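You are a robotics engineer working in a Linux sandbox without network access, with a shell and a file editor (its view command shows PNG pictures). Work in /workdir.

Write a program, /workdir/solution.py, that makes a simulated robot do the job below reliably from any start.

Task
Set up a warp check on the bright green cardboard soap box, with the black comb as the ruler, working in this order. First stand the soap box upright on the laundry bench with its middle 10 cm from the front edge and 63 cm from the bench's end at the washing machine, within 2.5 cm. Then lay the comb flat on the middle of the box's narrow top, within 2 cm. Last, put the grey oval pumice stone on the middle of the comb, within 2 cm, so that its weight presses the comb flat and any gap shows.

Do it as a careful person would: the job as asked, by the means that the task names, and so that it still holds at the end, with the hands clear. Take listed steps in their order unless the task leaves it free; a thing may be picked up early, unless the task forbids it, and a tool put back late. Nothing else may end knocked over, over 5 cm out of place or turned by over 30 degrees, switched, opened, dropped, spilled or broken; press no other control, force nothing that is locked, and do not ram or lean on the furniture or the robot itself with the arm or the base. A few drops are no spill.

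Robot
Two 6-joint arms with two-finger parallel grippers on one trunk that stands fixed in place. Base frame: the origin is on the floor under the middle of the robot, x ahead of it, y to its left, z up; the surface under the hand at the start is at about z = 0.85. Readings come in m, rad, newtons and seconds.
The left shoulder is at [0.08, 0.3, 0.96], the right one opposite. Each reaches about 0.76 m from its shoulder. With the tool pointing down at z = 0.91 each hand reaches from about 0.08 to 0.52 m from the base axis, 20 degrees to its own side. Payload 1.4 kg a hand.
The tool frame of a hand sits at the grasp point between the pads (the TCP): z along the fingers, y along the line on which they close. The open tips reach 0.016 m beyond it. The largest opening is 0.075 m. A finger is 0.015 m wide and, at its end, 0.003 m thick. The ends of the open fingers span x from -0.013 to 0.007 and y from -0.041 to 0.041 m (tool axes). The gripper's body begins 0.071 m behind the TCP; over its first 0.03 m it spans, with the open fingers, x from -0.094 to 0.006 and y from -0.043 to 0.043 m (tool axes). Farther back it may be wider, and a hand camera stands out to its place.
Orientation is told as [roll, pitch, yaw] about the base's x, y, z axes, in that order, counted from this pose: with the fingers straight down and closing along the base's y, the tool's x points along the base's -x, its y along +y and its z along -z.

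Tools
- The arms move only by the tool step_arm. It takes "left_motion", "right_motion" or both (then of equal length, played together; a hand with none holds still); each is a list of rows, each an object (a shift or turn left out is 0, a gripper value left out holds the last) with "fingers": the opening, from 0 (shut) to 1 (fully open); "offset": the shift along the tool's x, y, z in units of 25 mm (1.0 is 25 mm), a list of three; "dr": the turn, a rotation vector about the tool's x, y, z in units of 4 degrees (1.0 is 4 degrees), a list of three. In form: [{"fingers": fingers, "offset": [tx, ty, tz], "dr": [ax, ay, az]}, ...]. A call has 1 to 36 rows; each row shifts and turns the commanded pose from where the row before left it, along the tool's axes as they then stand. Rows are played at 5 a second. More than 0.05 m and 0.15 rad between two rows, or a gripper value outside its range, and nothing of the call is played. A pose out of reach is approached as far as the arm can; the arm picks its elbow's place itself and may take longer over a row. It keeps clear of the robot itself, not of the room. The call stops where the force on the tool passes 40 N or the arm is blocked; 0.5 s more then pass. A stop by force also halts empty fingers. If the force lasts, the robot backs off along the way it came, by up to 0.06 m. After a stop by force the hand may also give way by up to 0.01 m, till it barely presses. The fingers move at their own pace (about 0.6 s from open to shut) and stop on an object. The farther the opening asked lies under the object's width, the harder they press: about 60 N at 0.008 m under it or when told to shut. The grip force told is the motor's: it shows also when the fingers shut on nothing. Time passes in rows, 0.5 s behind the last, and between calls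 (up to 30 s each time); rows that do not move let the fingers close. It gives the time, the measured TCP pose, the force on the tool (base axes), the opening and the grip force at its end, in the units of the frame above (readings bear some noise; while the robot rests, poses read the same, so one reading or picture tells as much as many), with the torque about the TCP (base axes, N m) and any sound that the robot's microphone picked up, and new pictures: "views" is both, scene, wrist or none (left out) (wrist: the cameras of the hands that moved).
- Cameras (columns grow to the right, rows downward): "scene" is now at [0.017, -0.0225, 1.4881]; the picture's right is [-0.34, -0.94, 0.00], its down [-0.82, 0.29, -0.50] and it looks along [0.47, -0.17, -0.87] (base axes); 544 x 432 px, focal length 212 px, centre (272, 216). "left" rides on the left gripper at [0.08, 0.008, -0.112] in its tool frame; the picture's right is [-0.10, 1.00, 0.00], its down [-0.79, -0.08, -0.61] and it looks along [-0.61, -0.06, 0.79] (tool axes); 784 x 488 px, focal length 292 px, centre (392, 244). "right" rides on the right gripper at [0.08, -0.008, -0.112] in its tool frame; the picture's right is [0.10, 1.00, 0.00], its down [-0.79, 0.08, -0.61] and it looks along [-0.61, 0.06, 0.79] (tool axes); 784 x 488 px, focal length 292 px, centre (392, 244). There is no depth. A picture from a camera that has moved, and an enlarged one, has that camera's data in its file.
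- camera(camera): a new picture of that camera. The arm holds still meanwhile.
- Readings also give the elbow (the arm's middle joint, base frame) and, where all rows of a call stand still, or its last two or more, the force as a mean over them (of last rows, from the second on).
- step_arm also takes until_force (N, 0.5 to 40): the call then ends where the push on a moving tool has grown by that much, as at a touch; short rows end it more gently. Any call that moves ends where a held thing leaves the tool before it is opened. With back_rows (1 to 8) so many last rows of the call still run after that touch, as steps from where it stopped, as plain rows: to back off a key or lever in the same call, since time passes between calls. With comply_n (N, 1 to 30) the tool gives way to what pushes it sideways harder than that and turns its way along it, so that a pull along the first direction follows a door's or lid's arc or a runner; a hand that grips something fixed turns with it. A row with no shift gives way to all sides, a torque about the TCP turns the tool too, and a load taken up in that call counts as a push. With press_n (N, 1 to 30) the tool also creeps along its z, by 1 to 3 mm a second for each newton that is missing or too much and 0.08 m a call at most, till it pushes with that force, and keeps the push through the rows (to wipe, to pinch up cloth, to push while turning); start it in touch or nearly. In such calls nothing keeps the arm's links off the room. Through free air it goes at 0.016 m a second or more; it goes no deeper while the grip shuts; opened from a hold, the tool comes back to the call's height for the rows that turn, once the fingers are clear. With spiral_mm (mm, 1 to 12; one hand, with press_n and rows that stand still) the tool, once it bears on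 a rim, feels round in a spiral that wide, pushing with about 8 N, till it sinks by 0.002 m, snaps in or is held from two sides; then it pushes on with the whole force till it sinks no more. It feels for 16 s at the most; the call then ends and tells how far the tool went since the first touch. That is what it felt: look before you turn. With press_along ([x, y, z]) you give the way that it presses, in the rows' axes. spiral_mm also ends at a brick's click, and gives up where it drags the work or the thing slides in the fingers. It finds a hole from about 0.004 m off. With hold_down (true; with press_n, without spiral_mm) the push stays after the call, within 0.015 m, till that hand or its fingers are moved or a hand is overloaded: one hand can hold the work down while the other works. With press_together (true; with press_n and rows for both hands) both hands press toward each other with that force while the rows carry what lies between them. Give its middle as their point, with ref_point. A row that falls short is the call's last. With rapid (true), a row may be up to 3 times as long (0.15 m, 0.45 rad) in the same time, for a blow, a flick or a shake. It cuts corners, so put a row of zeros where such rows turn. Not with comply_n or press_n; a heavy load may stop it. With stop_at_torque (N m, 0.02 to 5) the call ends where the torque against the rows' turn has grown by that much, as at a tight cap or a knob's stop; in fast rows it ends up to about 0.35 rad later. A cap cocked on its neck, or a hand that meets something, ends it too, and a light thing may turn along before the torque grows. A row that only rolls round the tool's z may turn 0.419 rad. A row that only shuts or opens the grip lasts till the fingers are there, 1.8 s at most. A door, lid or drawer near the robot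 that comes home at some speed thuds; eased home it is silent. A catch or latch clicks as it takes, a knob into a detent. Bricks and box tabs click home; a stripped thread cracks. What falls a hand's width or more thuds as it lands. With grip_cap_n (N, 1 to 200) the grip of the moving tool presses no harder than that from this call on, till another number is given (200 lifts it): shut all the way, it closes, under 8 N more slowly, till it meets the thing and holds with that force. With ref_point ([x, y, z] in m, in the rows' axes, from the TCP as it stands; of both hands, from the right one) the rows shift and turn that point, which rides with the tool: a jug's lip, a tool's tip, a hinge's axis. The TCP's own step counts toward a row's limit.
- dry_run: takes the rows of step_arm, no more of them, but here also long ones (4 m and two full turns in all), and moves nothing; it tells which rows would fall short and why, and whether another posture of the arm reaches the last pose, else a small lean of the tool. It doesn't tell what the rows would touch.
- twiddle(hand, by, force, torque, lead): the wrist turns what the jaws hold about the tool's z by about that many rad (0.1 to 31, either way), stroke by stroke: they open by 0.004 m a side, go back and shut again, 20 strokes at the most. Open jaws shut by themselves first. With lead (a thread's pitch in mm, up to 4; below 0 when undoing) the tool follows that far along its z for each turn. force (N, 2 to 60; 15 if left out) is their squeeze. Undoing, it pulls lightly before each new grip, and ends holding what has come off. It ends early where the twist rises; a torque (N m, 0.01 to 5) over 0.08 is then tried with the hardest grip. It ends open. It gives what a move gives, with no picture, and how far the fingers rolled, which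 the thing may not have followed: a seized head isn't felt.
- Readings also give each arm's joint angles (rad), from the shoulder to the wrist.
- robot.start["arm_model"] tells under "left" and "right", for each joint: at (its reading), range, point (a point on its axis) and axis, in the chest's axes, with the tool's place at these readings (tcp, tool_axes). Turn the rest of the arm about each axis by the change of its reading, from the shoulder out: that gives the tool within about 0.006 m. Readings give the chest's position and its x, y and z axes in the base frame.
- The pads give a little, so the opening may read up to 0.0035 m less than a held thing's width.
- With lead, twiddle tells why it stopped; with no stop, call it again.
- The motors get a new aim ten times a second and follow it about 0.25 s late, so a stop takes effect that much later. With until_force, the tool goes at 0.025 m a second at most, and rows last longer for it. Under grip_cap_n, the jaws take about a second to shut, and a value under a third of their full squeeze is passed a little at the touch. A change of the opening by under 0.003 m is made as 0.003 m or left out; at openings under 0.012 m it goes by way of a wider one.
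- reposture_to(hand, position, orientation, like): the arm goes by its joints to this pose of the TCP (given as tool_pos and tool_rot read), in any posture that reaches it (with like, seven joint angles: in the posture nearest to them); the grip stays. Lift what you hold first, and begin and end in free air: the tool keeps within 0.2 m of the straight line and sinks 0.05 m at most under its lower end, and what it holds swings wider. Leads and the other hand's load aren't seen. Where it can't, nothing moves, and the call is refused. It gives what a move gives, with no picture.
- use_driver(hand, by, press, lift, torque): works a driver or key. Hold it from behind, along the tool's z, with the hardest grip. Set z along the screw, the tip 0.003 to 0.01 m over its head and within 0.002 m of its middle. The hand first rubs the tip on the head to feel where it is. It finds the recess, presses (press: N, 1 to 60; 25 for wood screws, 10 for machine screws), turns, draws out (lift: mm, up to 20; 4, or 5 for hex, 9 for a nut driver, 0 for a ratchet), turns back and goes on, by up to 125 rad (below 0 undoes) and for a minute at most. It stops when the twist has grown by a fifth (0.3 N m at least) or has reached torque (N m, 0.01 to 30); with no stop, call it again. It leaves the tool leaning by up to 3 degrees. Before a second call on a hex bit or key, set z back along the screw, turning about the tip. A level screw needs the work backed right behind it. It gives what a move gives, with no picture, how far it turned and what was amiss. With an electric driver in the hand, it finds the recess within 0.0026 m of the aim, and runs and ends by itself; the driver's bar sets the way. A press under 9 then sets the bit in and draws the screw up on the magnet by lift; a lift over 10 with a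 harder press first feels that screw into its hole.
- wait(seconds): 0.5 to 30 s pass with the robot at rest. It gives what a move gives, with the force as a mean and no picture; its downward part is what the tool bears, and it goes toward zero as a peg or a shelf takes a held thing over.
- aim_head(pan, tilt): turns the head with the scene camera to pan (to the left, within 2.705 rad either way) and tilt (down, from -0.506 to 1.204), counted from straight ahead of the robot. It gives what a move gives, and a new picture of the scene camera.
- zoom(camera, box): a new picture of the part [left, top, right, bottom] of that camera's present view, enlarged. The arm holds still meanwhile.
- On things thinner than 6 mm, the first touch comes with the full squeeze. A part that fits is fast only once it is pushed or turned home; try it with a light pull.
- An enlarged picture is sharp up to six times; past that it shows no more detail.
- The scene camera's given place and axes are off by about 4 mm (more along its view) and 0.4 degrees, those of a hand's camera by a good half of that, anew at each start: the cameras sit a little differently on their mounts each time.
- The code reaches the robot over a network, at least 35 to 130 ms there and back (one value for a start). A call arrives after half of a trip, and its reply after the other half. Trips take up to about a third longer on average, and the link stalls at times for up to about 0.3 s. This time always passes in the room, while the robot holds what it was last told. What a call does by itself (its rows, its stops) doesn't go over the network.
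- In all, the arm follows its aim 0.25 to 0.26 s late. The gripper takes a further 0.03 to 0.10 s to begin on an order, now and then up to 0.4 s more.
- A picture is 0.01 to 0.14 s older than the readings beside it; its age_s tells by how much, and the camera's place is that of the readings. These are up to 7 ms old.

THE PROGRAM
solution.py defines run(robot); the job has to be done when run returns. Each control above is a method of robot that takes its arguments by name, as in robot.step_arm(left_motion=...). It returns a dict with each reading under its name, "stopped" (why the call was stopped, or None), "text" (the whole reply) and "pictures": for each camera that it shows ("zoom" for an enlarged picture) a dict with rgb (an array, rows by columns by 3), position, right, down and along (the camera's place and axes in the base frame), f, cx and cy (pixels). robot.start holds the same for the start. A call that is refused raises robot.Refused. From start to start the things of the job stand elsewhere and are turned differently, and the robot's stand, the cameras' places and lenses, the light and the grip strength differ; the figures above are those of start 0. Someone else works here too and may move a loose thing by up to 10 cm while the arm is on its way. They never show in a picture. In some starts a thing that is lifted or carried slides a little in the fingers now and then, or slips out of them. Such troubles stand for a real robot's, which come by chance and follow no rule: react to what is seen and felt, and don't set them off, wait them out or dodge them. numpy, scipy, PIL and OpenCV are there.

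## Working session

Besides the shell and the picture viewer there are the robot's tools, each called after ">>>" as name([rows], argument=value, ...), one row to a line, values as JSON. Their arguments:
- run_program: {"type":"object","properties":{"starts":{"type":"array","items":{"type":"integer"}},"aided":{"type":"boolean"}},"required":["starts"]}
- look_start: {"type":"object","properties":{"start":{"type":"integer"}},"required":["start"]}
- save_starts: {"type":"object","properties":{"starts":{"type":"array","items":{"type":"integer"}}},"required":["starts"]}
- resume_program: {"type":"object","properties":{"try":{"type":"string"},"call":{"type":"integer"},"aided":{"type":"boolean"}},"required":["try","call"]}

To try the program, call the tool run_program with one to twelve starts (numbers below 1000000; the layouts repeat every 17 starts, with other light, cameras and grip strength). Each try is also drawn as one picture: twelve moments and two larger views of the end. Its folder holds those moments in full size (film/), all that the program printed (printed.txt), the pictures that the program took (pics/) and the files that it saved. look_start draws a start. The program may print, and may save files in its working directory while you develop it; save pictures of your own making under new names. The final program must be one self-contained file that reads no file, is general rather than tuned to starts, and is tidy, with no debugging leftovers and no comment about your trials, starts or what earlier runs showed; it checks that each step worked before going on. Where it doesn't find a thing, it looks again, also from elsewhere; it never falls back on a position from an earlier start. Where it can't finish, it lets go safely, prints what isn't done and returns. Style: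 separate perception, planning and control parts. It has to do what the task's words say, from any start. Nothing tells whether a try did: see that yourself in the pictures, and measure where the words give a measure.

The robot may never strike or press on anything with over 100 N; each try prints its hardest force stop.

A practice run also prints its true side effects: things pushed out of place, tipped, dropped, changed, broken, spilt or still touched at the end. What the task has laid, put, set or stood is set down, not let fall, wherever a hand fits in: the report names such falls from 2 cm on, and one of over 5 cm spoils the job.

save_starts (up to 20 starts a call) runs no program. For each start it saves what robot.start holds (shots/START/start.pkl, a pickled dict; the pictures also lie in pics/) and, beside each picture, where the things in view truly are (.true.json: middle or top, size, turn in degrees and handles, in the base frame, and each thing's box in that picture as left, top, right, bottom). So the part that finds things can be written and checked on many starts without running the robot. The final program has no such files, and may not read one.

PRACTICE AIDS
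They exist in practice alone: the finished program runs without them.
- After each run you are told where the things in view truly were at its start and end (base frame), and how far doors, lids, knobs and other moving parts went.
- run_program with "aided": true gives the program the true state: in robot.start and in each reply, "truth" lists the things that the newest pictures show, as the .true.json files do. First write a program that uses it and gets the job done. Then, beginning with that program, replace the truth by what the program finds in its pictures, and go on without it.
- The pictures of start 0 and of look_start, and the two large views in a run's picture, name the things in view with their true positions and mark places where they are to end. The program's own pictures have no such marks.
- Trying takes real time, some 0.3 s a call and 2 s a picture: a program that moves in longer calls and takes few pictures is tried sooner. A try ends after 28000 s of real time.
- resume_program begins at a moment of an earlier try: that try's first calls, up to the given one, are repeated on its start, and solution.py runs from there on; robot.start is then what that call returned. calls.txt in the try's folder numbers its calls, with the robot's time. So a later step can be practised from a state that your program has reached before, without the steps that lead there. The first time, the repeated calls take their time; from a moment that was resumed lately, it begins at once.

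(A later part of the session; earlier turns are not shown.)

View /workdir/runs/015_start61/film.png

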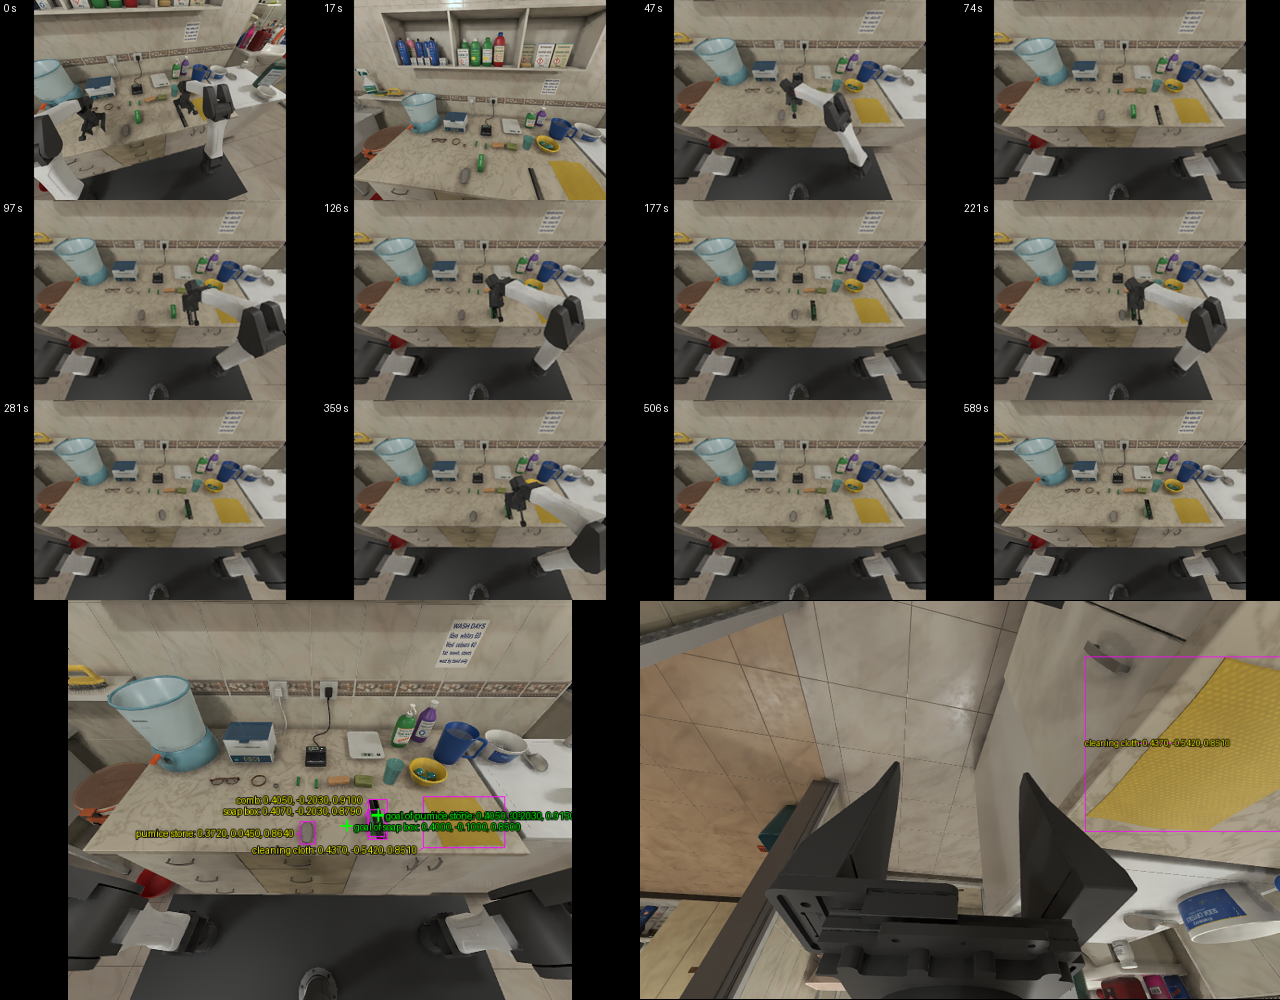

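```bash
cd /workdir && ls && wc -l src/*.py && cmp solution.py final_v1.py && echo same
```

```text
build.py
chk.sh
dbgdraw.py
dbgtail.py
ed.py
endpics.py
final_v1.py
fv.py
inject.py
lg.sh
lib.py
mkinj.py
mont.py
pics
probe2.py
reg1.py
runs
shots
sol_keep.py
solution.py
src
src_v1
src_v2
src_v3
start0
t1.py
t10.py
t11.py
t12.py
t13.py
t14.py
t15.py
t16.py
t17.py
t18.py
t19.py
t2.py
t20.py
t21.py
t22.py
t23.py
t24.py
t25.py
t26.py
t27.py
t3.py
t4.py
t5.py
t6.py
t7.py
t8.py
t9.py
tab.py
unused.py
v
  143 src/a_head.py
  249 src/b_views.py
  404 src/c_things.py
  352 src/d_plan.py
  192 src/e_control.py
  307 src/f_job.py
 1647 total
same
```

```bash
cd /workdir && cat src/f_job.py
```

```text
# ======================================================================================
# The job: keeping track of the things
# ======================================================================================


class Lookout:
    """Keeps the world up to date from the head's camera and the hands'."""

    def __init__(self, head, arms):
        self.head, self.arms = head, arms
        for arm in arms.values():
            arm.move(arm.pose.shifted(0.08 * UP), picture=True)
        self.clear_hands()
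        views = self.calibrate_head()
        self.world = World(self.find_bench(), {}, [])
        self.map = BenchMap(self.world.bench)
        head.aim(*Head.FRONT)
        views += [head.zoom(Grid(0.26, 0.74, y, y + 0.42).corners()) for y in (-0.64, -0.25, 0.14)]
        for view in views:
            self.map.add(view)
        for arm in arms.values():
            arm.see(self.map)

    def clear_hands(self):
        for arm in self.arms.values():
            arm.park()

    def calibrate_head(self):
        middle = Grid(0.3, 0.72, -0.3, 0.12)
        views = []
        for pan, tilt in (Head.FRONT, (0.45, 1.2), (0.1, 0.45), (-0.9, 0.7)):
            self.head.aim(pan, tilt)
            views.append(self.head.zoom(middle.corners()))
        self.head.offset = mount_offset(views, middle)
        trace("head", self.head.offset)  # DEBUG
        return [self.head.corrected(view) for view in views]

    def find_bench(self):
        for pan, tilt, y in ((-0.6, 0.8, -0.15), (-0.3, 0.95, 0.0), (-0.9, 0.7, -0.3)):
            self.head.aim(pan, tilt)
            front = find_front_edge(self.head.zoom(Grid(0.2, 0.55, y - 0.2, y + 0.2).corners()), y)
            if front is not None:
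                view = self.head.zoom(front.apply(block((0, 0.35), (-0.4 - y, -1.05 - y), (0,))))
                bench = find_bench_end(view, front)
                if bench is not None:
                    trace("mark", bench.mark, bench.corner.yaw)  # DEBUG
                    return bench
        raise Trouble("the bench's front edge or its end at the washing machine wasn't found")

    def confirm(self, thing, view, pose, covers=(), spread=RESTING):
        """The thing's Fit if the picture shows it resting near this pose.

        Higher things may hide it, but the box shows through the teeth of the comb.
        """
        higher = [place.apply(other.points) for other, place in self.world.poses.items()
                  if other is not thing and (thing, other) != (BOX, COMB)
                  and other.top(place) > thing.top(pose) + 0.002]
        return fit_outline(thing, view, pose, spread, [*covers, *higher])

    def find_by_head(self, thing, overview, guesses):
        for guess in guesses:
            fit = self.confirm(thing, self.head.close_up(guess.p), guess)
            if fit:
                return fit
        return best_fit(self.confirm(thing, self.head.close_up(guess.p), guess, spread=ROUGH)
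                        for guess in search(thing, overview, self.world.bench, ())[:4])

    def find_by_hand(self, thing, guesses):
        """Looks along the bench from in front, beginning where the thing was last."""
        ys = [guess.p[1] + 0.05 for guess in guesses[:1]] + [-0.15, -0.4, 0.15, 0.4]
        for y in ys:
            arm = self.arms["right" if y < 0 else "left"]
            point = np.array([self.world.bench.mark[0] - 0.07, y]) - arm.reach.base[:2]
            arm.travel(arm.facing(np.arctan2(*point[::-1]), min(np.hypot(*point), 0.4)),
                       opening=MAX_OPENING, picture=True)
            view, covers = arm.see(self.map), arm.bodies()
            arm.park()
            fit = best_fit(self.confirm(thing, view, guess, covers, ROUGH) for guess in
                           guesses + search(thing, view, self.world.bench, covers)[:4])
            if fit:
                return fit
        return None

    def look(self):
        """Finds the things afresh, from the top of the stack down, with the hands clear."""
        self.clear_hands()
        world = self.world
        overview = self.head.zoom(Grid(0.28, 0.8, -0.56, 0.5).corners())
        for thing in STACK[::-1]:
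            guesses = world.likely_poses(thing)
            world.poses.pop(thing, None)
            fit = self.find_by_head(thing, overview, guesses) or self.find_by_hand(thing, guesses)
            if fit:
                world.poses[thing] = fit.pose
        known = [pose.apply(thing.points) for thing, pose in world.poses.items()]
        world.clutter = find_clutter(overview, world.bench, known)
        trace("world", world)  # DEBUG


# ======================================================================================
# The job: moving one thing
# ======================================================================================


class Transfer:
    """Carries out one Move, watching the thing all the way."""

    def __init__(self, lookout, planner, move):
        self.lookout, self.world, self.planner = lookout, lookout.world, planner
        self.move, self.thing, self.arm = move, move.thing, lookout.arms[move.hand]
        # The thing's pose in the tool's axes: as it was taken, and as the camera makes it out.
        self.hold = self.image = None

    def run(self):
        try:
            self.pick()
            self.set_down(self.move.goal)
        except Trouble:
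            self.put_back()
            raise

    @property
    def pose(self):
        return self.arm.pose @ self.hold

    def holding(self):
        return (self.hold is not None and self.arm.squeeze > 2
                and self.arm.width > 0.5 * self.thing.size[1])

    def aim(self):
        """Where the tool has to go to take the thing, by the newest picture."""
        arm, thing = self.arm, self.thing
        view = arm.see(self.lookout.map)
        fit = self.lookout.confirm(thing, view, self.world.poses[thing], arm.bodies())
        if not fit:
            raise Trouble(f"the {thing.name} is no longer where it was")
        self.world.poses[thing] = fit.pose
        return fit.pose @ self.move.grasp

    def pick(self):
        arm, thing = self.arm, self.thing
        above = thing.size[2] - thing.tip_height + 0.012
        self.world.poses[thing] = self.move.start
        arm.travel(backed_off(self.move.start @ self.move.grasp, above + 0.03),
                   opening=thing.opening, picture=True)
        arm.correct(backed_off(self.aim(), above), picture=True)
        tool = self.aim()
        if not arm.is_at(backed_off(tool, above), 0.003):
            arm.correct(backed_off(tool, above), picture=True)
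            tool = self.aim()
        arm.check_located()
        arm.correct(tool.shifted(0.006 * UP), picture=True)
        self.aim()
        arm.settle(tool, thing.slack, tries=3)
        if np.linalg.norm(arm.pose.p - tool.p) > thing.slack + 0.007:
            raise Trouble(f"the fingers didn't get down round the {thing.name}")
        arm.hold_still(7, opening=0, grip_cap_n=thing.grip_force, picture=True)
        if not -0.006 < arm.width - thing.size[1] < 0.004:
            raise Trouble(f"the fingers didn't close on the {thing.name}")
        view = arm.see(self.lookout.map)
        hold = arm.pose.inverse() @ self.world.poses[thing]
        self.hold = hold.shifted([0, -hold.p[1], 0])
        fit = fit_outline(thing, view, self.pose, RESTING / 4, arm.bodies())
        trace("grasp", arm, tool, self.hold, fit and arm.pose.inverse() @ fit.pose)  # DEBUG
        if fit:
            self.hold = arm.pose.inverse() @ fit.pose
        fit = fit_outline(thing, view, self.pose, JUST_TAKEN, arm.bodies(), arm.pose.R)
        self.image = arm.pose.inverse() @ fit.pose if fit else self.hold
        trace("held", arm, self.hold, fit and self.image)  # DEBUG

    def watch(self):
        """Checks by the newest picture that the thing is still held, and how it has slid."""
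        arm = self.arm
        if not self.holding():
            raise Trouble(f"the {self.thing.name} slipped out of the fingers")
        view = arm.see(self.lookout.map)
        fit = fit_held(self.thing, view, arm.pose @ self.image, arm.bodies())
        trace("held", arm, self.image, fit and arm.pose.inverse() @ fit.pose)  # DEBUG
        if fit:
            image = arm.pose.inverse() @ fit.pose
            self.hold, self.image = image @ self.image.inverse() @ self.hold, image
        return view

    def carry(self, poses):
        self.arm.move(*[pose @ self.hold.inverse() for pose in poses], picture=True)
        return self.watch()

    def check_place(self, goal, view):
        """Makes sure that what is to carry the thing is still there, and nothing else."""
        covers = [*self.arm.bodies(), self.pose.apply(self.thing.points)]
        support = max(self.world.under(self.thing, goal), key=STACK.index, default=None)
        if support:
            if not still_there(support, view, self.world.poses[support], covers):
                self.world.clutter.append((self.world.poses[support], support.size + (0.2, 0.2, 0)))
                raise Trouble(f"the {support.name} has moved")
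        elif not looks_bare(view, goal.apply(self.thing.points) * (1, 1, 0) + BENCH_Z * UP, covers):
            self.world.clutter.append((goal, self.thing.size + (0.1, 0.1, 0)))
            raise Trouble(f"something lies where the {self.thing.name} is to go")

    def set_down(self, goal):
        arm, thing = self.arm, self.thing
        route = carry_route(self.world, thing, self.pose, goal, self.hold.inverse())
        beside = next(k for k, pose in enumerate(route)
                      if np.linalg.norm((pose.p - goal.p)[:2]) < 0.08)
        self.check_place(goal, self.carry(route[:beside + 1]))
        self.carry(route[beside:])
        arm.check_located()
        for height in (0.010, 0.004, 0, 0):
            grasp = self.hold.inverse()
            if self.planner.merit(self.world, arm.name, thing, goal, grasp) == -np.inf:
                raise Trouble(f"the {thing.name} has slid too far in the fingers")
            tool = goal.shifted(height * UP) @ grasp
            if not arm.is_at(tool, 0.002):
                arm.correct(tool, picture=True)
                self.watch()
        trace("release", arm, goal, self.pose)  # DEBUG
        if np.linalg.norm(self.pose.p - goal.p) > 0.009:
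            raise Trouble(f"the {thing.name} didn't get down to its place")
        self.world.poses[thing] = goal
        self.let_go()

    def let_go(self):
        arm, thing = self.arm, self.thing
        self.hold = None
        arm.hold_still(3, opening=max(arm.width, thing.size[1]) + 0.012)
        arm.move(backed_off(arm.pose, thing.size[2] - thing.tip_height + 0.015), pace=0.01)

    def put_back(self):
        """Frees the hand after a trouble: what it still holds goes down on the bench."""
        for _ in range(3):
            if self.holding():
                refuges = self.planner.refuges(self.world, self.move, self.hold.inverse())
                with contextlib.suppress(Trouble):
                    return self.set_down(refuges[0] if refuges else self.move.start)
        if self.holding():
            drop = self.thing.bottom(self.pose) - BENCH_Z
            with contextlib.suppress(Trouble):
                self.arm.correct(self.arm.pose.shifted(-drop * UP), until_force=6)
        return self.let_go()


# ======================================================================================
# The job: the order of the work
# ======================================================================================

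MOST_MOVES = 24
MOST_SETBACKS = 3
STEPS = {BOX: "stand the soap box at its place on the bench",
         COMB: "lay the comb on the box",
         STONE: "put the pumice stone on the comb"}


def next_thing(world):
    """The first thing that isn't well within its tolerance; a loaded one gets more leeway."""
    for thing in STACK:
        if world.miss(thing) > (0.8 if world.load_on(thing) else 0.55) * thing.tolerance:
            return thing
    return None


def plan_move(world, planner, thing):
    if thing not in world.poses:
        raise Trouble(f"the {thing.name} wasn't found")
    move = planner.next_move(world, thing)
    trace("move", move)  # DEBUG
    if move is None:
        raise Trouble(f"no hand can move the {thing.name}")
    return move


def build_stack(lookout, planner):
    """Looks, makes the next move and looks again, till all is in place or nothing helps."""
    setbacks = 0
    for _ in range(MOST_MOVES):
        move = None
        try:
            lookout.look()
            thing = next_thing(lookout.world)
            if thing is None:
                return
            move = plan_move(lookout.world, planner, thing)
            setbacks = 0
            Transfer(lookout, planner, move).run()
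        except Trouble as trouble:
            if move:
                planner.note_failure(move)
            setbacks += 1
            if setbacks > MOST_SETBACKS:
                raise
            print(f"Looking again: {trouble}.")
    lookout.look()


def run(robot):
    arms = {name: Arm(robot, name) for name in HANDS}
    lookout = None
    try:
        lookout = Lookout(Head(robot), arms)
        build_stack(lookout, Planner({name: arm.margin for name, arm in arms.items()}))
    except Trouble as trouble:
        print(f"Stopping: {trouble}.")
    for arm in arms.values():
        with contextlib.suppress(Trouble):
            arm.park()
    missing = [step for thing, step in STEPS.items()
               if lookout is None or lookout.world.miss(thing) > thing.tolerance]
    print("Not done: " + "; ".join(missing) + "." if missing else "The warp check is set up.")
```

```bash
cd /workdir && cat src/d_plan.py
```

```text
# ======================================================================================
# Planning
# ======================================================================================

TRAVEL_Z = 0.985
HEADROOM = 0.023
LEAST_MARGIN = 0.06
RELAY_COST = 1.0
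TILTS = np.radians([8, 15, 22, 29, 36, 42, 47, 52])
# Where a thing may be taken: along it and above the usual place. The first is the best.
GRASP_OFFSETS = {BOX: ((0, 0), (-0.012, 0), (-0.022, 0), (-0.03, 0), (0, 0.016)),
                 COMB: ((-0.008, 0), (-0.03, 0), (0.03, 0), (-0.066, 0), (0.066, 0)),
                 STONE: ((0, 0),)}
HALF_TURN = Pose.level(0, 0, 0, np.pi)


class Reach:
    """Closed-form joint angles of one arm, to tell how well it reaches a pose."""

    def __init__(self, model, chest):
        points = np.array(model["point"]) + chest
        tool = Pose(turn(turn_of(np.array(model["tool_axes"]).T)), np.array(model["tcp"]) + chest)
        roll_axis = np.array(model["axis"][6])
        centre = points[6] + roll_axis * ((points[5] - points[6]) @ roll_axis)
        self.base = np.r_[points[0, :2], points[1, 2]]
        self.shoulder_offset = np.linalg.norm(points[1] - self.base)
        self.upper, self.fore, self.wrist = np.linalg.norm(
            np.diff([points[1], points[3], points[4], centre], axis=0), axis=1)
        self.centre_in_tool = tool.inverse().apply(centre)
        joints = [1, 3, 4, 5, 6]
        zero = np.array(model["at"])[joints] - self.angles(tool)
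        self.limits = np.array(model["range"])[joints] - zero[:, None]
        self.limits[1, 0] = 0.3

    def angles(self, tool):
        """Shoulder, elbow bend and the three wrist angles; the bend is 0 when out of reach."""
        centre = tool.apply(self.centre_in_tool) - self.base
        out = np.r_[centre[:2], 0] / np.hypot(*centre[:2])
        across = np.array([-out[1], out[0], 0])
        x, y, z = tool.R.T
        tilt = np.arctan2(z @ out, -z[2])
        r = centre @ out - self.shoulder_offset - self.wrist * np.sin(tilt)
        h = centre[2] + self.wrist * np.cos(tilt)
        cosine = (r * r + h * h - self.upper ** 2 - self.fore ** 2) / (2 * self.upper * self.fore)
        bend = np.arccos(np.clip(cosine, -1, 1))
        rise = np.arctan2(h, r) + np.arctan2(self.fore * np.sin(bend),
                                             self.upper + self.fore * np.cos(bend))
        return np.array([-rise, bend, rise - bend - tilt, np.arcsin(np.clip(z @ across, -1, 1)),
                         np.arctan2(x @ across, y @ across)])

    def margin(self, tool):
        """The least angle that any joint has to spare."""
        angles = self.angles(tool)
        return min((angles - self.limits[:, 0]).min(), (self.limits[:, 1] - angles).min())

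    def eased(self, tool):
        """A pose in free air, leant outward or drawn in as far as it takes to reach it well."""
        out = np.r_[(tool.p - self.base)[:2], 0]
        out /= np.linalg.norm(out)
        changes = sorted(itertools.product(np.arange(0, 0.6, 0.05), np.arange(0, 0.1, 0.01)),
                         key=lambda change: change[0] + 6 * change[1])
        poses = (tool.nudged(np.r_[-pull * out, lean * np.cross(out, UP)])
                 for lean, pull in changes)
        return next((pose for pose in poses if self.margin(pose) >= LEAST_MARGIN), tool)


def between(start, end, fraction):
    return start.nudged(start.step_to(end) * fraction)


def round_axis(start, end, fraction, axis):
    """A pose on the way from start to end that swings round an upright axis."""
    ends = (start, end)
    frames = [Pose.level(*axis[:2], 0, np.arctan2(*(pose.p - axis)[1::-1])) for pose in ends]
    local = [frame.inverse() @ pose for frame, pose in zip(frames, ends)]
    return between(*frames, fraction) @ between(*local, fraction)


def backed_off(tool, height):
    """The tool raised by that much and drawn back along the plane of its fingers."""
    back = np.cross(UP, tool.R[:, 1])
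    return tool.shifted(height * (UP + 0.6 * back / np.linalg.norm(back)))


def at_travel_height(tool):
    return backed_off(tool, max(TRAVEL_Z - tool.p[2], 0))


def skin(corners):
    """Points spread over a convex body, on the lines between its corners."""
    first, second = np.triu_indices(len(corners), 1)
    mix = np.linspace(0, 1, 13)[:, None, None]
    points = (corners[first] * mix + corners[second] * (1 - mix)).reshape(-1, 3)
    return points[np.unique(np.round(points / 0.008), axis=0, return_index=True)[1]]


def hand_skin(opening):
    return np.vstack([skin(part) for part in [*hand_parts(opening)[:3], HAND_CAMERA]])


HAND_SKIN = {thing: hand_skin(thing.opening) for thing in STACK}
THING_SKIN = {thing: skin(CUBOID * thing.size) for thing in STACK}


def clearance(points, blocks):
    """The least distance from points to any of the blocks (pose, size); below 0 inside."""
    least = 1.0
    for pose, size in blocks:
        if np.linalg.norm(pose.p - points[0]) < 0.4:
            beyond = np.abs(pose.inverse().apply(points)) - size / 2
            distance = np.linalg.norm(np.maximum(beyond, 0), axis=1) + np.minimum(beyond.max(1), 0)
            least = min(least, distance.min())
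    return least


def level_on(thing, point, yaw, surface):
    return Pose.level(point[0], point[1], surface + thing.size[2] / 2, yaw)


@dataclass
class World:
    bench: Bench
    poses: dict
    clutter: list

    def blocks(self, *left_out):
        return [(pose, thing.size) for thing, pose in self.poses.items() if thing not in left_out]

    def with_thing(self, thing, pose):
        return replace(self, poses={**self.poses, thing: pose})

    def under(self, thing, pose):
        """The things that carry this one at that pose."""
        plumb = pose.p[None] * (1, 1, 0)
        return [other for other, place in self.poses.items()
                if other is not thing and other.top(place) < thing.bottom(pose) + 0.001
                and clearance(plumb + place.p * UP, [(place, other.size)]) < 0.01]

    def load_on(self, thing):
        """The topmost thing that rests on this one, or None."""
        return next((other for other in STACK[::-1] if other in self.poses and thing in self.poses
                     and thing in self.under(other, self.poses[other])), None)

    def likely_poses(self, thing):
        """Where to look first: where the thing was last, and under a raised thing of the stack."""
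        poses = [self.poses[thing]] if thing in self.poses else []
        for upper in STACK[STACK.index(thing) + 1:][:1]:
            pose = self.poses.get(upper)
            if pose is not None and upper.bottom(pose) > BENCH_Z + 0.03:
                poses.append(level_on(thing, pose.p, pose.yaw, upper.bottom(pose) - thing.size[2]))
        return poses

    def goal(self, thing):
        """Where the job wants the thing, given where the ones before it are."""
        if thing is BOX:
            return level_on(BOX, self.bench.mark, self.bench.corner.yaw, BENCH_Z)
        support = STACK[STACK.index(thing) - 1]
        pose = self.poses[support]
        middle = pose.p
        if thing is STONE:
            # Halfway to the box's centre line, where the stone is safest from tipping.
            middle = middle - pose.R[:, 1] * ((middle - self.poses[BOX].p) @ pose.R[:, 1]) / 2
        return level_on(thing, middle, pose.yaw, support.top(pose))

    def miss(self, thing):
        """How far the thing's middle is from where the job wants it; infinite if not on it."""
        if not all(other in self.poses for other in STACK[:STACK.index(thing) + 1]):
            return np.inf
        pose, goal = self.poses[thing], self.goal(thing)
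        if abs(pose.p[2] - goal.p[2]) > 0.002:
            return np.inf
        middle = goal.p if thing is not STONE else self.poses[COMB].p
        return np.linalg.norm((pose.p - middle)[:2])


@dataclass(frozen=True)
class Move:
    """One hand takes a thing from start to goal; style is the grasp's tilt and offset."""
    hand: str
    thing: Thing
    start: Pose
    goal: Pose
    style: tuple
    merit: float

    @property
    def grasp(self):
        return grasp_on(self.thing, *self.style)


def grasp_on(thing, tilt, offset):
    """The tool in the thing's axes: leant about the closing line, the pads beside its middle."""
    depth = thing.size[2] / 2 - thing.tip_height
    pad = TIP - depth * np.array([np.sin(FINGER_LEAN), 0, np.cos(FINGER_LEAN)])
    axes = turn([0, -tilt, 0]) @ TOOL_DOWN
    return Pose(axes, np.array([offset[0], 0, offset[1]]) - axes @ pad)


class Planner:
    """Chooses hands, grasps and places. margins: for each hand, how well it reaches a pose."""

    def __init__(self, margins):
        self.margins = margins
        self.failures = Counter()

    def note_failure(self, move):
        """A grasp that keeps failing gives way to the next best."""
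        self.failures[move.hand, move.thing, move.style] += 1

    def merit(self, world, hand, thing, pose, grasp):
        """How good it is to take or leave the thing at this pose; -inf if it can't be done."""
        tool = pose @ grasp
        margin = self.margins[hand]
        spare = min(margin(tool), margin(tool.shifted(0.03 * UP)))
        if spare < LEAST_MARGIN:
            return -np.inf
        camera_room = tool.apply(HAND_CAMERA)[:, 2].min() - BENCH_Z
        if camera_room < 0.01:
            return -np.inf
        points = tool.apply(HAND_SKIN[thing])
        supports = world.under(thing, pose)
        room = clearance(points, world.blocks(thing, *supports))
        if room < 0.003:
            return -np.inf
        # From a flat hand the camera sees little of the bench, and a stone badly on the comb.
        flatness = max(np.arccos(-tool.R[2, 2]) - np.radians(30), 0)
        return (5 * min(spare - 0.35, 0) + 250 * min(room - 0.015, 0)
                + 60 * min(camera_room - 0.035, 0)
                - flatness * (15 if thing is STONE and supports else 1)
                + 60 * min(clearance(points, world.clutter) - 0.008, 0))

    def direct(self, world, thing, goals, hands=HANDS):
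        """The best single move of the thing to one of the goals (pose, cost), or None."""
        best = None
        for hand, tilt, offset in itertools.product(hands, TILTS, GRASP_OFFSETS[thing]):
            grasp = grasp_on(thing, tilt, offset)
            merit = (-2 * abs(tilt - FINGER_LEAN) - 40 * math.dist(offset, GRASP_OFFSETS[thing][0])
                     - 0.2 * self.failures[hand, thing, (tilt, offset)] ** 2)
            ends = []
            for options in ([(world.poses[thing], 0)], goals):
                if merit > (best.merit if best else -np.inf):
                    turned = [(pose @ flip, cost) for pose, cost in options
                              for flip in (IDENTITY, HALF_TURN)]
                    merits = [self.merit(world, hand, thing, pose, grasp) - cost
                              for pose, cost in turned]
                    merit += max(merits)
                    ends.append(turned[np.argmax(merits)][0])
            if merit > (best.merit if best else -np.inf):
                best = Move(hand, thing, *ends, (tilt, offset), merit)
        return best

    @staticmethod
    def goals(world, thing):
        """The thing's goal, and the same place with a turn, which costs a little."""
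        turns = (0,) if thing is COMB else (0, -0.3, 0.3)
        goal = world.goal(thing)
        return [(goal @ Pose.level(0, 0, 0, yaw), 1.5 * abs(yaw)) for yaw in turns]

    @staticmethod
    def free_spots(world, thing):
        """Poses on the bare bench, off the box's mark, where a hand can get round the thing."""
        others = [*world.blocks(thing), *world.clutter,
                  (world.goal(BOX), np.array([COMB.size[0], 0.1, 0.09]))]
        spots = []
        for depth, along in itertools.product((0.03, 0.08, 0.13), np.arange(-0.3, 0.45, 0.04)):
            point = world.bench.corner.apply([depth + thing.size[0] / 2, FROM_END + along, 0])
            pose = level_on(thing, point, world.bench.corner.yaw, BENCH_Z)
            if clearance(pose.apply(THING_SKIN[thing]), others) > 0.03:
                spots.append(pose)
        return spots

    def aside(self, world, thing):
        """A move of the thing to a free spot near it."""
        spots = [(pose, 5 * np.linalg.norm(pose.p - world.poses[thing].p))
                 for pose in self.free_spots(world, thing)]
        return self.direct(world, thing, sorted(spots, key=lambda spot: spot[1])[:20])

    def refuges(self, world, move, grasp):
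        """Where a thing that is in the hand can be left, the nearest to its old place first."""
        spots = [spot @ flip for spot in self.free_spots(world, move.thing)
                 for flip in (IDENTITY, HALF_TURN)]
        spots = [(self.merit(world, move.hand, move.thing, spot, grasp)
                  - 10 * np.linalg.norm(spot.p - move.start.p), spot) for spot in spots]
        return [spot for merit, spot in sorted(spots, key=lambda s: -s[0]) if merit > -np.inf]

    def bring(self, world, thing):
        """The move to the thing's goal, or one to a spot from which that goes better."""
        goals = self.goals(world, thing)
        best = self.direct(world, thing, goals)
        if best and best.merit > -RELAY_COST:
            return best
        merit = best.merit if best else -np.inf
        middle = np.array([0.8 * world.bench.mark[0], 0, BENCH_Z])
        spots = sorted(self.free_spots(world, thing), key=lambda s: np.linalg.norm(s.p - middle))
        for spot in spots[:12]:
            first = self.direct(world, thing, [(spot, 0)])
            second = first and self.direct(world.with_thing(thing, spot), thing, goals)
            if second and first.merit + second.merit - RELAY_COST > merit:
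                best, merit = first, first.merit + second.merit - RELAY_COST
        return best

    def can_take(self, world, thing):
        return self.direct(world, thing, [(world.poses[thing], 0)]) is not None

    def in_the_way(self, world, thing, other):
        """Whether the other would be hit, or be hemmed in, by the thing at its goal."""
        goal = world.goal(thing)
        if clearance(goal.apply(THING_SKIN[thing]), [(world.poses[other], other.size)]) < 0.025:
            return True
        return (not self.can_take(world.with_thing(thing, goal), other)
                and self.can_take(replace(world, poses={other: world.poses[other]}), other))

    def make_room(self, world, thing):
        """A move that takes away what lies on the thing or keeps the hand from it, or None."""
        points = world.poses[thing].apply(THING_SKIN[thing])
        gaps = {other: clearance(points, [(pose, other.size)])
                for other, pose in world.poses.items() if other is not thing}
        moves = (self.aside(world, world.load_on(other) or other)
                 for other in sorted(gaps, key=gaps.get) if gaps[other] < 0.07)
        return next(filter(None, moves), None)

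    def next_move(self, world, thing):
        """What to do now to get this thing of the stack to its goal, or None."""
        if world.load_on(thing):
            return self.aside(world, world.load_on(thing))
        for other in STACK[:STACK.index(thing):-1]:
            if other in world.poses and self.in_the_way(world, thing, other):
                return (self.aside(world, world.load_on(other) or other)
                        or self.make_room(world, other))
        return self.bring(world, thing) or self.make_room(world, thing)


def carry_route(world, thing, start, goal, grasp):
    """Poses of the thing from over start to over goal, as low as what lies between allows."""
    count = max(2, int(np.linalg.norm(goal.p - start.p) / 0.015) + 2)
    points = np.vstack([THING_SKIN[thing], grasp.apply(HAND_SKIN[thing])])
    obstacles = world.blocks(thing) + world.clutter
    lowest = BENCH_Z + thing.size[2] / 2 + HEADROOM
    route, heights = [], []
    for fraction in np.linspace(0, 1, count):
        pose = between(start, goal, fraction)
        swept = pose.apply(points) - (HEADROOM - 0.012) * UP
        z = max(lowest, pose.p[2] + HEADROOM) if fraction in (0, 1) else lowest
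        while clearance(swept + (z - pose.p[2]) * UP, obstacles) < 0.012:
            z += 0.005
        route.append(pose)
        heights.append(z)
    heights = ndimage.maximum_filter1d(heights, 5)
    heights = np.minimum(np.maximum.accumulate(heights), np.maximum.accumulate(heights[::-1])[::-1])
    return [pose.shifted((z - pose.p[2]) * UP) for pose, z in zip(route, heights)]
```

```bash
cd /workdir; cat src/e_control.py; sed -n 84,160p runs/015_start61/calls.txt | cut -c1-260
```

```text
# ======================================================================================
# Control: the head and the arms
# ======================================================================================

ROW_SHIFT, ROW_TURN, MOST_ROWS = 0.025, np.radians(4), 36
MOST_LEAD = 0.018
MOST_DOUBT = 0.015


class Trouble(Exception):
    """A step went wrong; the job takes a new look and goes on from what it sees."""


class Head:
    FRONT = (0.0, 0.92)

    def __init__(self, robot):
        self.robot = robot
        self.offset = IDENTITY
        self.wide = View.of(robot.start["pictures"]["scene"])

    def corrected(self, view):
        return view.at(view.pose @ self.offset)

    def aim(self, pan, tilt):
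        self.wide = View.of(self.robot.aim_head(pan=pan, tilt=tilt)["pictures"]["scene"])

    def zoom(self, points):
        """An enlarged picture that shows these points."""
        pixels = np.clip(self.corrected(self.wide).project(points), 0, self.wide.size)
        half = np.maximum(np.ptp(pixels, axis=0) / 2, self.wide.size / 12)
        middle = np.clip((pixels.min(0) + pixels.max(0)) / 2, half, self.wide.size - half)
        box = [int(value) for value in np.r_[middle - half, middle + half]]
        reply = self.robot.zoom(camera="scene", box=box)
        return self.corrected(View.of(reply["pictures"]["zoom"]))

    def close_up(self, point):
        return self.zoom(point + block((-0.14, 0.14), (-0.14, 0.14), (0,)))


class Arm:
    """One arm. Its poses are true ones: the motors' readings, corrected by its camera."""

    def __init__(self, robot, name):
        self.robot, self.name = robot, name
        self.reach = Reach(robot.start["arm_model"][name], np.array(robot.start["chest position"]))
        self.error = IDENTITY
        self.located_at = None
        self.camera_shifts = []
        self.parked = False
        self.note(robot.start)
        self.command = self.reading

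    def note(self, reply):
        axes = Rotation.from_euler("xyz", reply[f"{self.name}_tool_rot"]).as_matrix() @ TOOL_DOWN
        self.reading = Pose(axes, np.array(reply[f"{self.name}_tool_pos"], float))
        self.width = reply[f"{self.name}_grip_width"]
        self.squeeze = reply[f"{self.name}_finger_force"]
        if self.name in reply["pictures"]:
            view = View.of(reply["pictures"][self.name])
            self.shot = view.at(self.reading.inverse() @ view.pose), self.reading
            shift = camera_shift(self.shot[0], self.width) if self.width > 0.06 else None
            if shift is not None:
                self.camera_shifts.append(shift)
            trace("shift", shift)  # DEBUG

    @property
    def pose(self):
        return self.reading @ self.error

    def margin(self, pose):
        return self.reach.margin(pose @ self.error.inverse())

    def bodies(self):
        """The parts of the hand, which hide things from its camera."""
        return [self.pose.apply(part) for part in hand_parts(self.width)]

    def doubt(self, reading):
        """How far off the pose may be at this reading, going by where it was last located."""
        if self.located_at is None:
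            return MOST_DOUBT
        shift, swing = np.linalg.norm(self.located_at.step_to(reading).reshape(2, 3), axis=1)
        return min(0.0008 + 0.02 * shift + 0.012 * swing, MOST_DOUBT)

    def see(self, bench_map):
        """Corrects the pose by the last picture. Gives that picture at its true place."""
        view, reading = self.shot
        mount = view.pose.shifted(np.median(self.camera_shifts or [np.zeros(3)], axis=0))
        for doubt in sorted({self.doubt(reading), MOST_DOUBT}):
            camera = bench_map.locate(view.at(reading @ self.error @ mount), doubt)
            if camera is not None:
                error = reading.inverse() @ camera @ mount.inverse()
                if np.linalg.norm(error.p) < 0.035 and np.linalg.norm(turn_of(error.R)) < 0.25:
                    self.error, self.located_at = error, reading
                    break
        trace("see", self, camera)  # DEBUG
        return view.at(reading @ self.error @ mount)

    def check_located(self):
        if self.doubt(self.reading) > 0.004:
            raise Trouble(f"the {self.name} hand's camera doesn't recognise the bench")

    def play(self, commands, opening=None, picture=False, **options):
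        """Sends commanded poses, one a row, and raises Trouble if the arm is stopped."""
        rows, last = [], self.command
        for command in commands:
            step = IDENTITY.step_to(last.inverse() @ command)
            rows.append({"offset": (step[:3] / ROW_SHIFT).tolist(),
                         "dr": (step[3:] / ROW_TURN).tolist()})
            last = command
        if opening is not None:
            rows[0]["fingers"] = float(np.clip(opening / MAX_OPENING, 0, 1))
        self.parked = False
        for first in range(0, len(rows), MOST_ROWS):
            part = rows[first:first + MOST_ROWS]
            if picture and first + len(part) == len(rows):
                options["views"] = "wrist"
            try:
                reply = self.robot.step_arm(**{f"{self.name}_motion": part}, **options)
            except self.robot.Refused as refusal:
                raise Trouble(f"the {self.name} arm refused a move: {refusal}") from refusal
            self.note(reply)
            self.command = commands[first + len(part) - 1]
            trace("play", self, len(part), reply)  # DEBUG
            if reply["stopped"] or "out of reach" in reply["text"]:
                self.command = self.reading
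                raise Trouble(f"the {self.name} arm stopped: {reply['stopped'] or 'out of reach'}")

    def follow(self, commands, pace, **options):
        """Goes through commanded poses at up to pace metres a row, easing in and out."""
        corners = [self.command, *commands]
        steps = np.array([a.step_to(b) for a, b in zip(corners, corners[1:])])
        costs = np.maximum(np.linalg.norm(steps[:, :3], axis=1) / pace,
                           np.linalg.norm(steps[:, 3:], axis=1) / min(4 * pace, 0.12))
        marks = np.r_[0, (costs + 1e-6).cumsum()]
        speeds = np.ones(int(marks[-1]) + 3)
        speeds[[0, -1]] = 0.4
        places = np.interp(speeds.cumsum() / speeds.sum() * marks[-1], marks, range(len(marks)))
        legs = np.minimum(places.astype(int), len(steps) - 1)
        rows = [corners[leg].nudged(steps[leg] * (place - leg)) for leg, place in zip(legs, places)]
        self.play(rows + rows[-1:], **options)

    def move(self, *poses, pace=0.02, **options):
        """Goes through poses in free air, as near to each as it reaches well."""
        self.follow([self.reach.eased(pose @ self.error.inverse()) for pose in poses], pace,
                    **options)
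        if np.linalg.norm(self.reading.p - self.command.p) > 0.03:
            self.command = self.reading
            raise Trouble(f"the {self.name} arm didn't get where it was sent")

    def correct(self, target, **options):
        """Adds what is still missing to the command, which takes up the joints' sag.

        The lead of the command is bounded, so that the tool never presses hard.
        """
        lead = self.command.p - self.reading.p
        excess = lead - np.clip(lead, -MOST_LEAD, MOST_LEAD)
        self.follow([self.command.shifted(-excess).nudged(self.pose.step_to(target))], 0.012,
                    **options)

    def is_at(self, target, within):
        gap = self.pose.step_to(target)
        return np.linalg.norm(gap[:3]) < within and np.linalg.norm(gap[3:]) < 0.015

    def settle(self, target, within, tries):
        for _ in range(tries):
            if not self.is_at(target, within):
                self.correct(target)

    def hold_still(self, rows=1, **options):
        self.play([self.command] * rows, **options)

    def travel(self, pose, **options):
        """Rises clear of the things, swings round the shoulder and comes down to the pose."""
        ends = [at_travel_height(self.pose), at_travel_height(pose)]
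        swing = [round_axis(*ends, fraction, self.reach.base) for fraction in np.linspace(0, 1, 9)]
        self.move(*swing, pose, pace=0.035, **options)

    def facing(self, heading, distance):
        """A pose at travel height, that far from the shoulder, with the fingers nearly down."""
        frame = Pose.level(*self.reach.base[:2], 0, heading)
        return frame @ Pose(turn([0, -0.15, 0]) @ TOOL_DOWN, np.array([distance, 0, TRAVEL_Z]))

    def park(self):
        """Goes to the robot's side, out of the head's sight of the bench."""
        if not self.parked:
            self.travel(self.facing(np.sign(self.reach.base[1]) * 1.45, 0.22))
            self.parked = True
            if np.linalg.norm(self.command.p - self.reading.p) > 0.007:
                self.command = self.reading


84 163.3 s step_arm
85 167.4 s step_arm
86 168.8 s step_arm
87 171.0 s step_arm
88 177.0 s step_arm
89 177.1 s zoom
90 177.2 s zoom
91 177.7 s zoom
92 178.4 s zoom
93 179.1 s zoom
94 179.8 s zoom
95 180.1 s zoom
96 186.4 s step_arm
97 189.2 s step_arm
98 191.8 s step_arm
99 193.7 s step_arm
100 197.3 s step_arm
101 200.3 s step_arm
102 201.8 s step_arm
103 204.0 s step_arm
104 209.6 s step_arm
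105 209.8 s zoom
106 210.0 s zoom
107 210.5 s zoom
108 211.2 s zoom
109 212.0 s zoom
110 212.7 s zoom
111 213.0 s zoom
112 218.4 s step_arm
113 221.1 s step_arm
114 223.4 s step_arm
115 225.5 s step_arm
116 228.7 s step_arm
117 231.1 s step_arm
118 234.1 s step_arm
119 235.8 s step_arm
120 238.8 s step_arm
121 241.2 s step_arm
122 242.8 s step_arm
123 246.0 s step_arm
124 248.9 s step_arm
125 251.3 s step_arm
126 253.6 s step_arm
127 255.8 s step_arm
128 258.6 s step_arm
129 261.2 s step_arm
130 263.5 s step_arm
131 265.9 s step_arm
132 268.2 s step_arm
133 270.1 s step_arm
134 272.5 s step_arm
135 273.9 s step_arm
136 276.2 s step_arm
137 280.9 s step_arm
138 281.0 s zoom
139 281.1 s zoom
140 281.3 s zoom
141 281.7 s zoom
142 282.3 s zoom
143 283.0 s zoom
144 288.4 s step_arm
145 294.1 s step_arm
146 299.1 s step_arm
147 304.3 s step_arm
148 307.9 s step_arm
149 311.5 s step_arm
150 318.6 s step_arm
151 321.4 s step_arm
152 324.0 s step_arm
153 325.8 s step_arm
154 327.2 s step_arm
155 328.7 s step_arm
156 332.5 s step_arm
157 334.6 s step_arm
158 337.1 s step_arm
159 339.1 s step_arm
160 340.9 s step_arm
```

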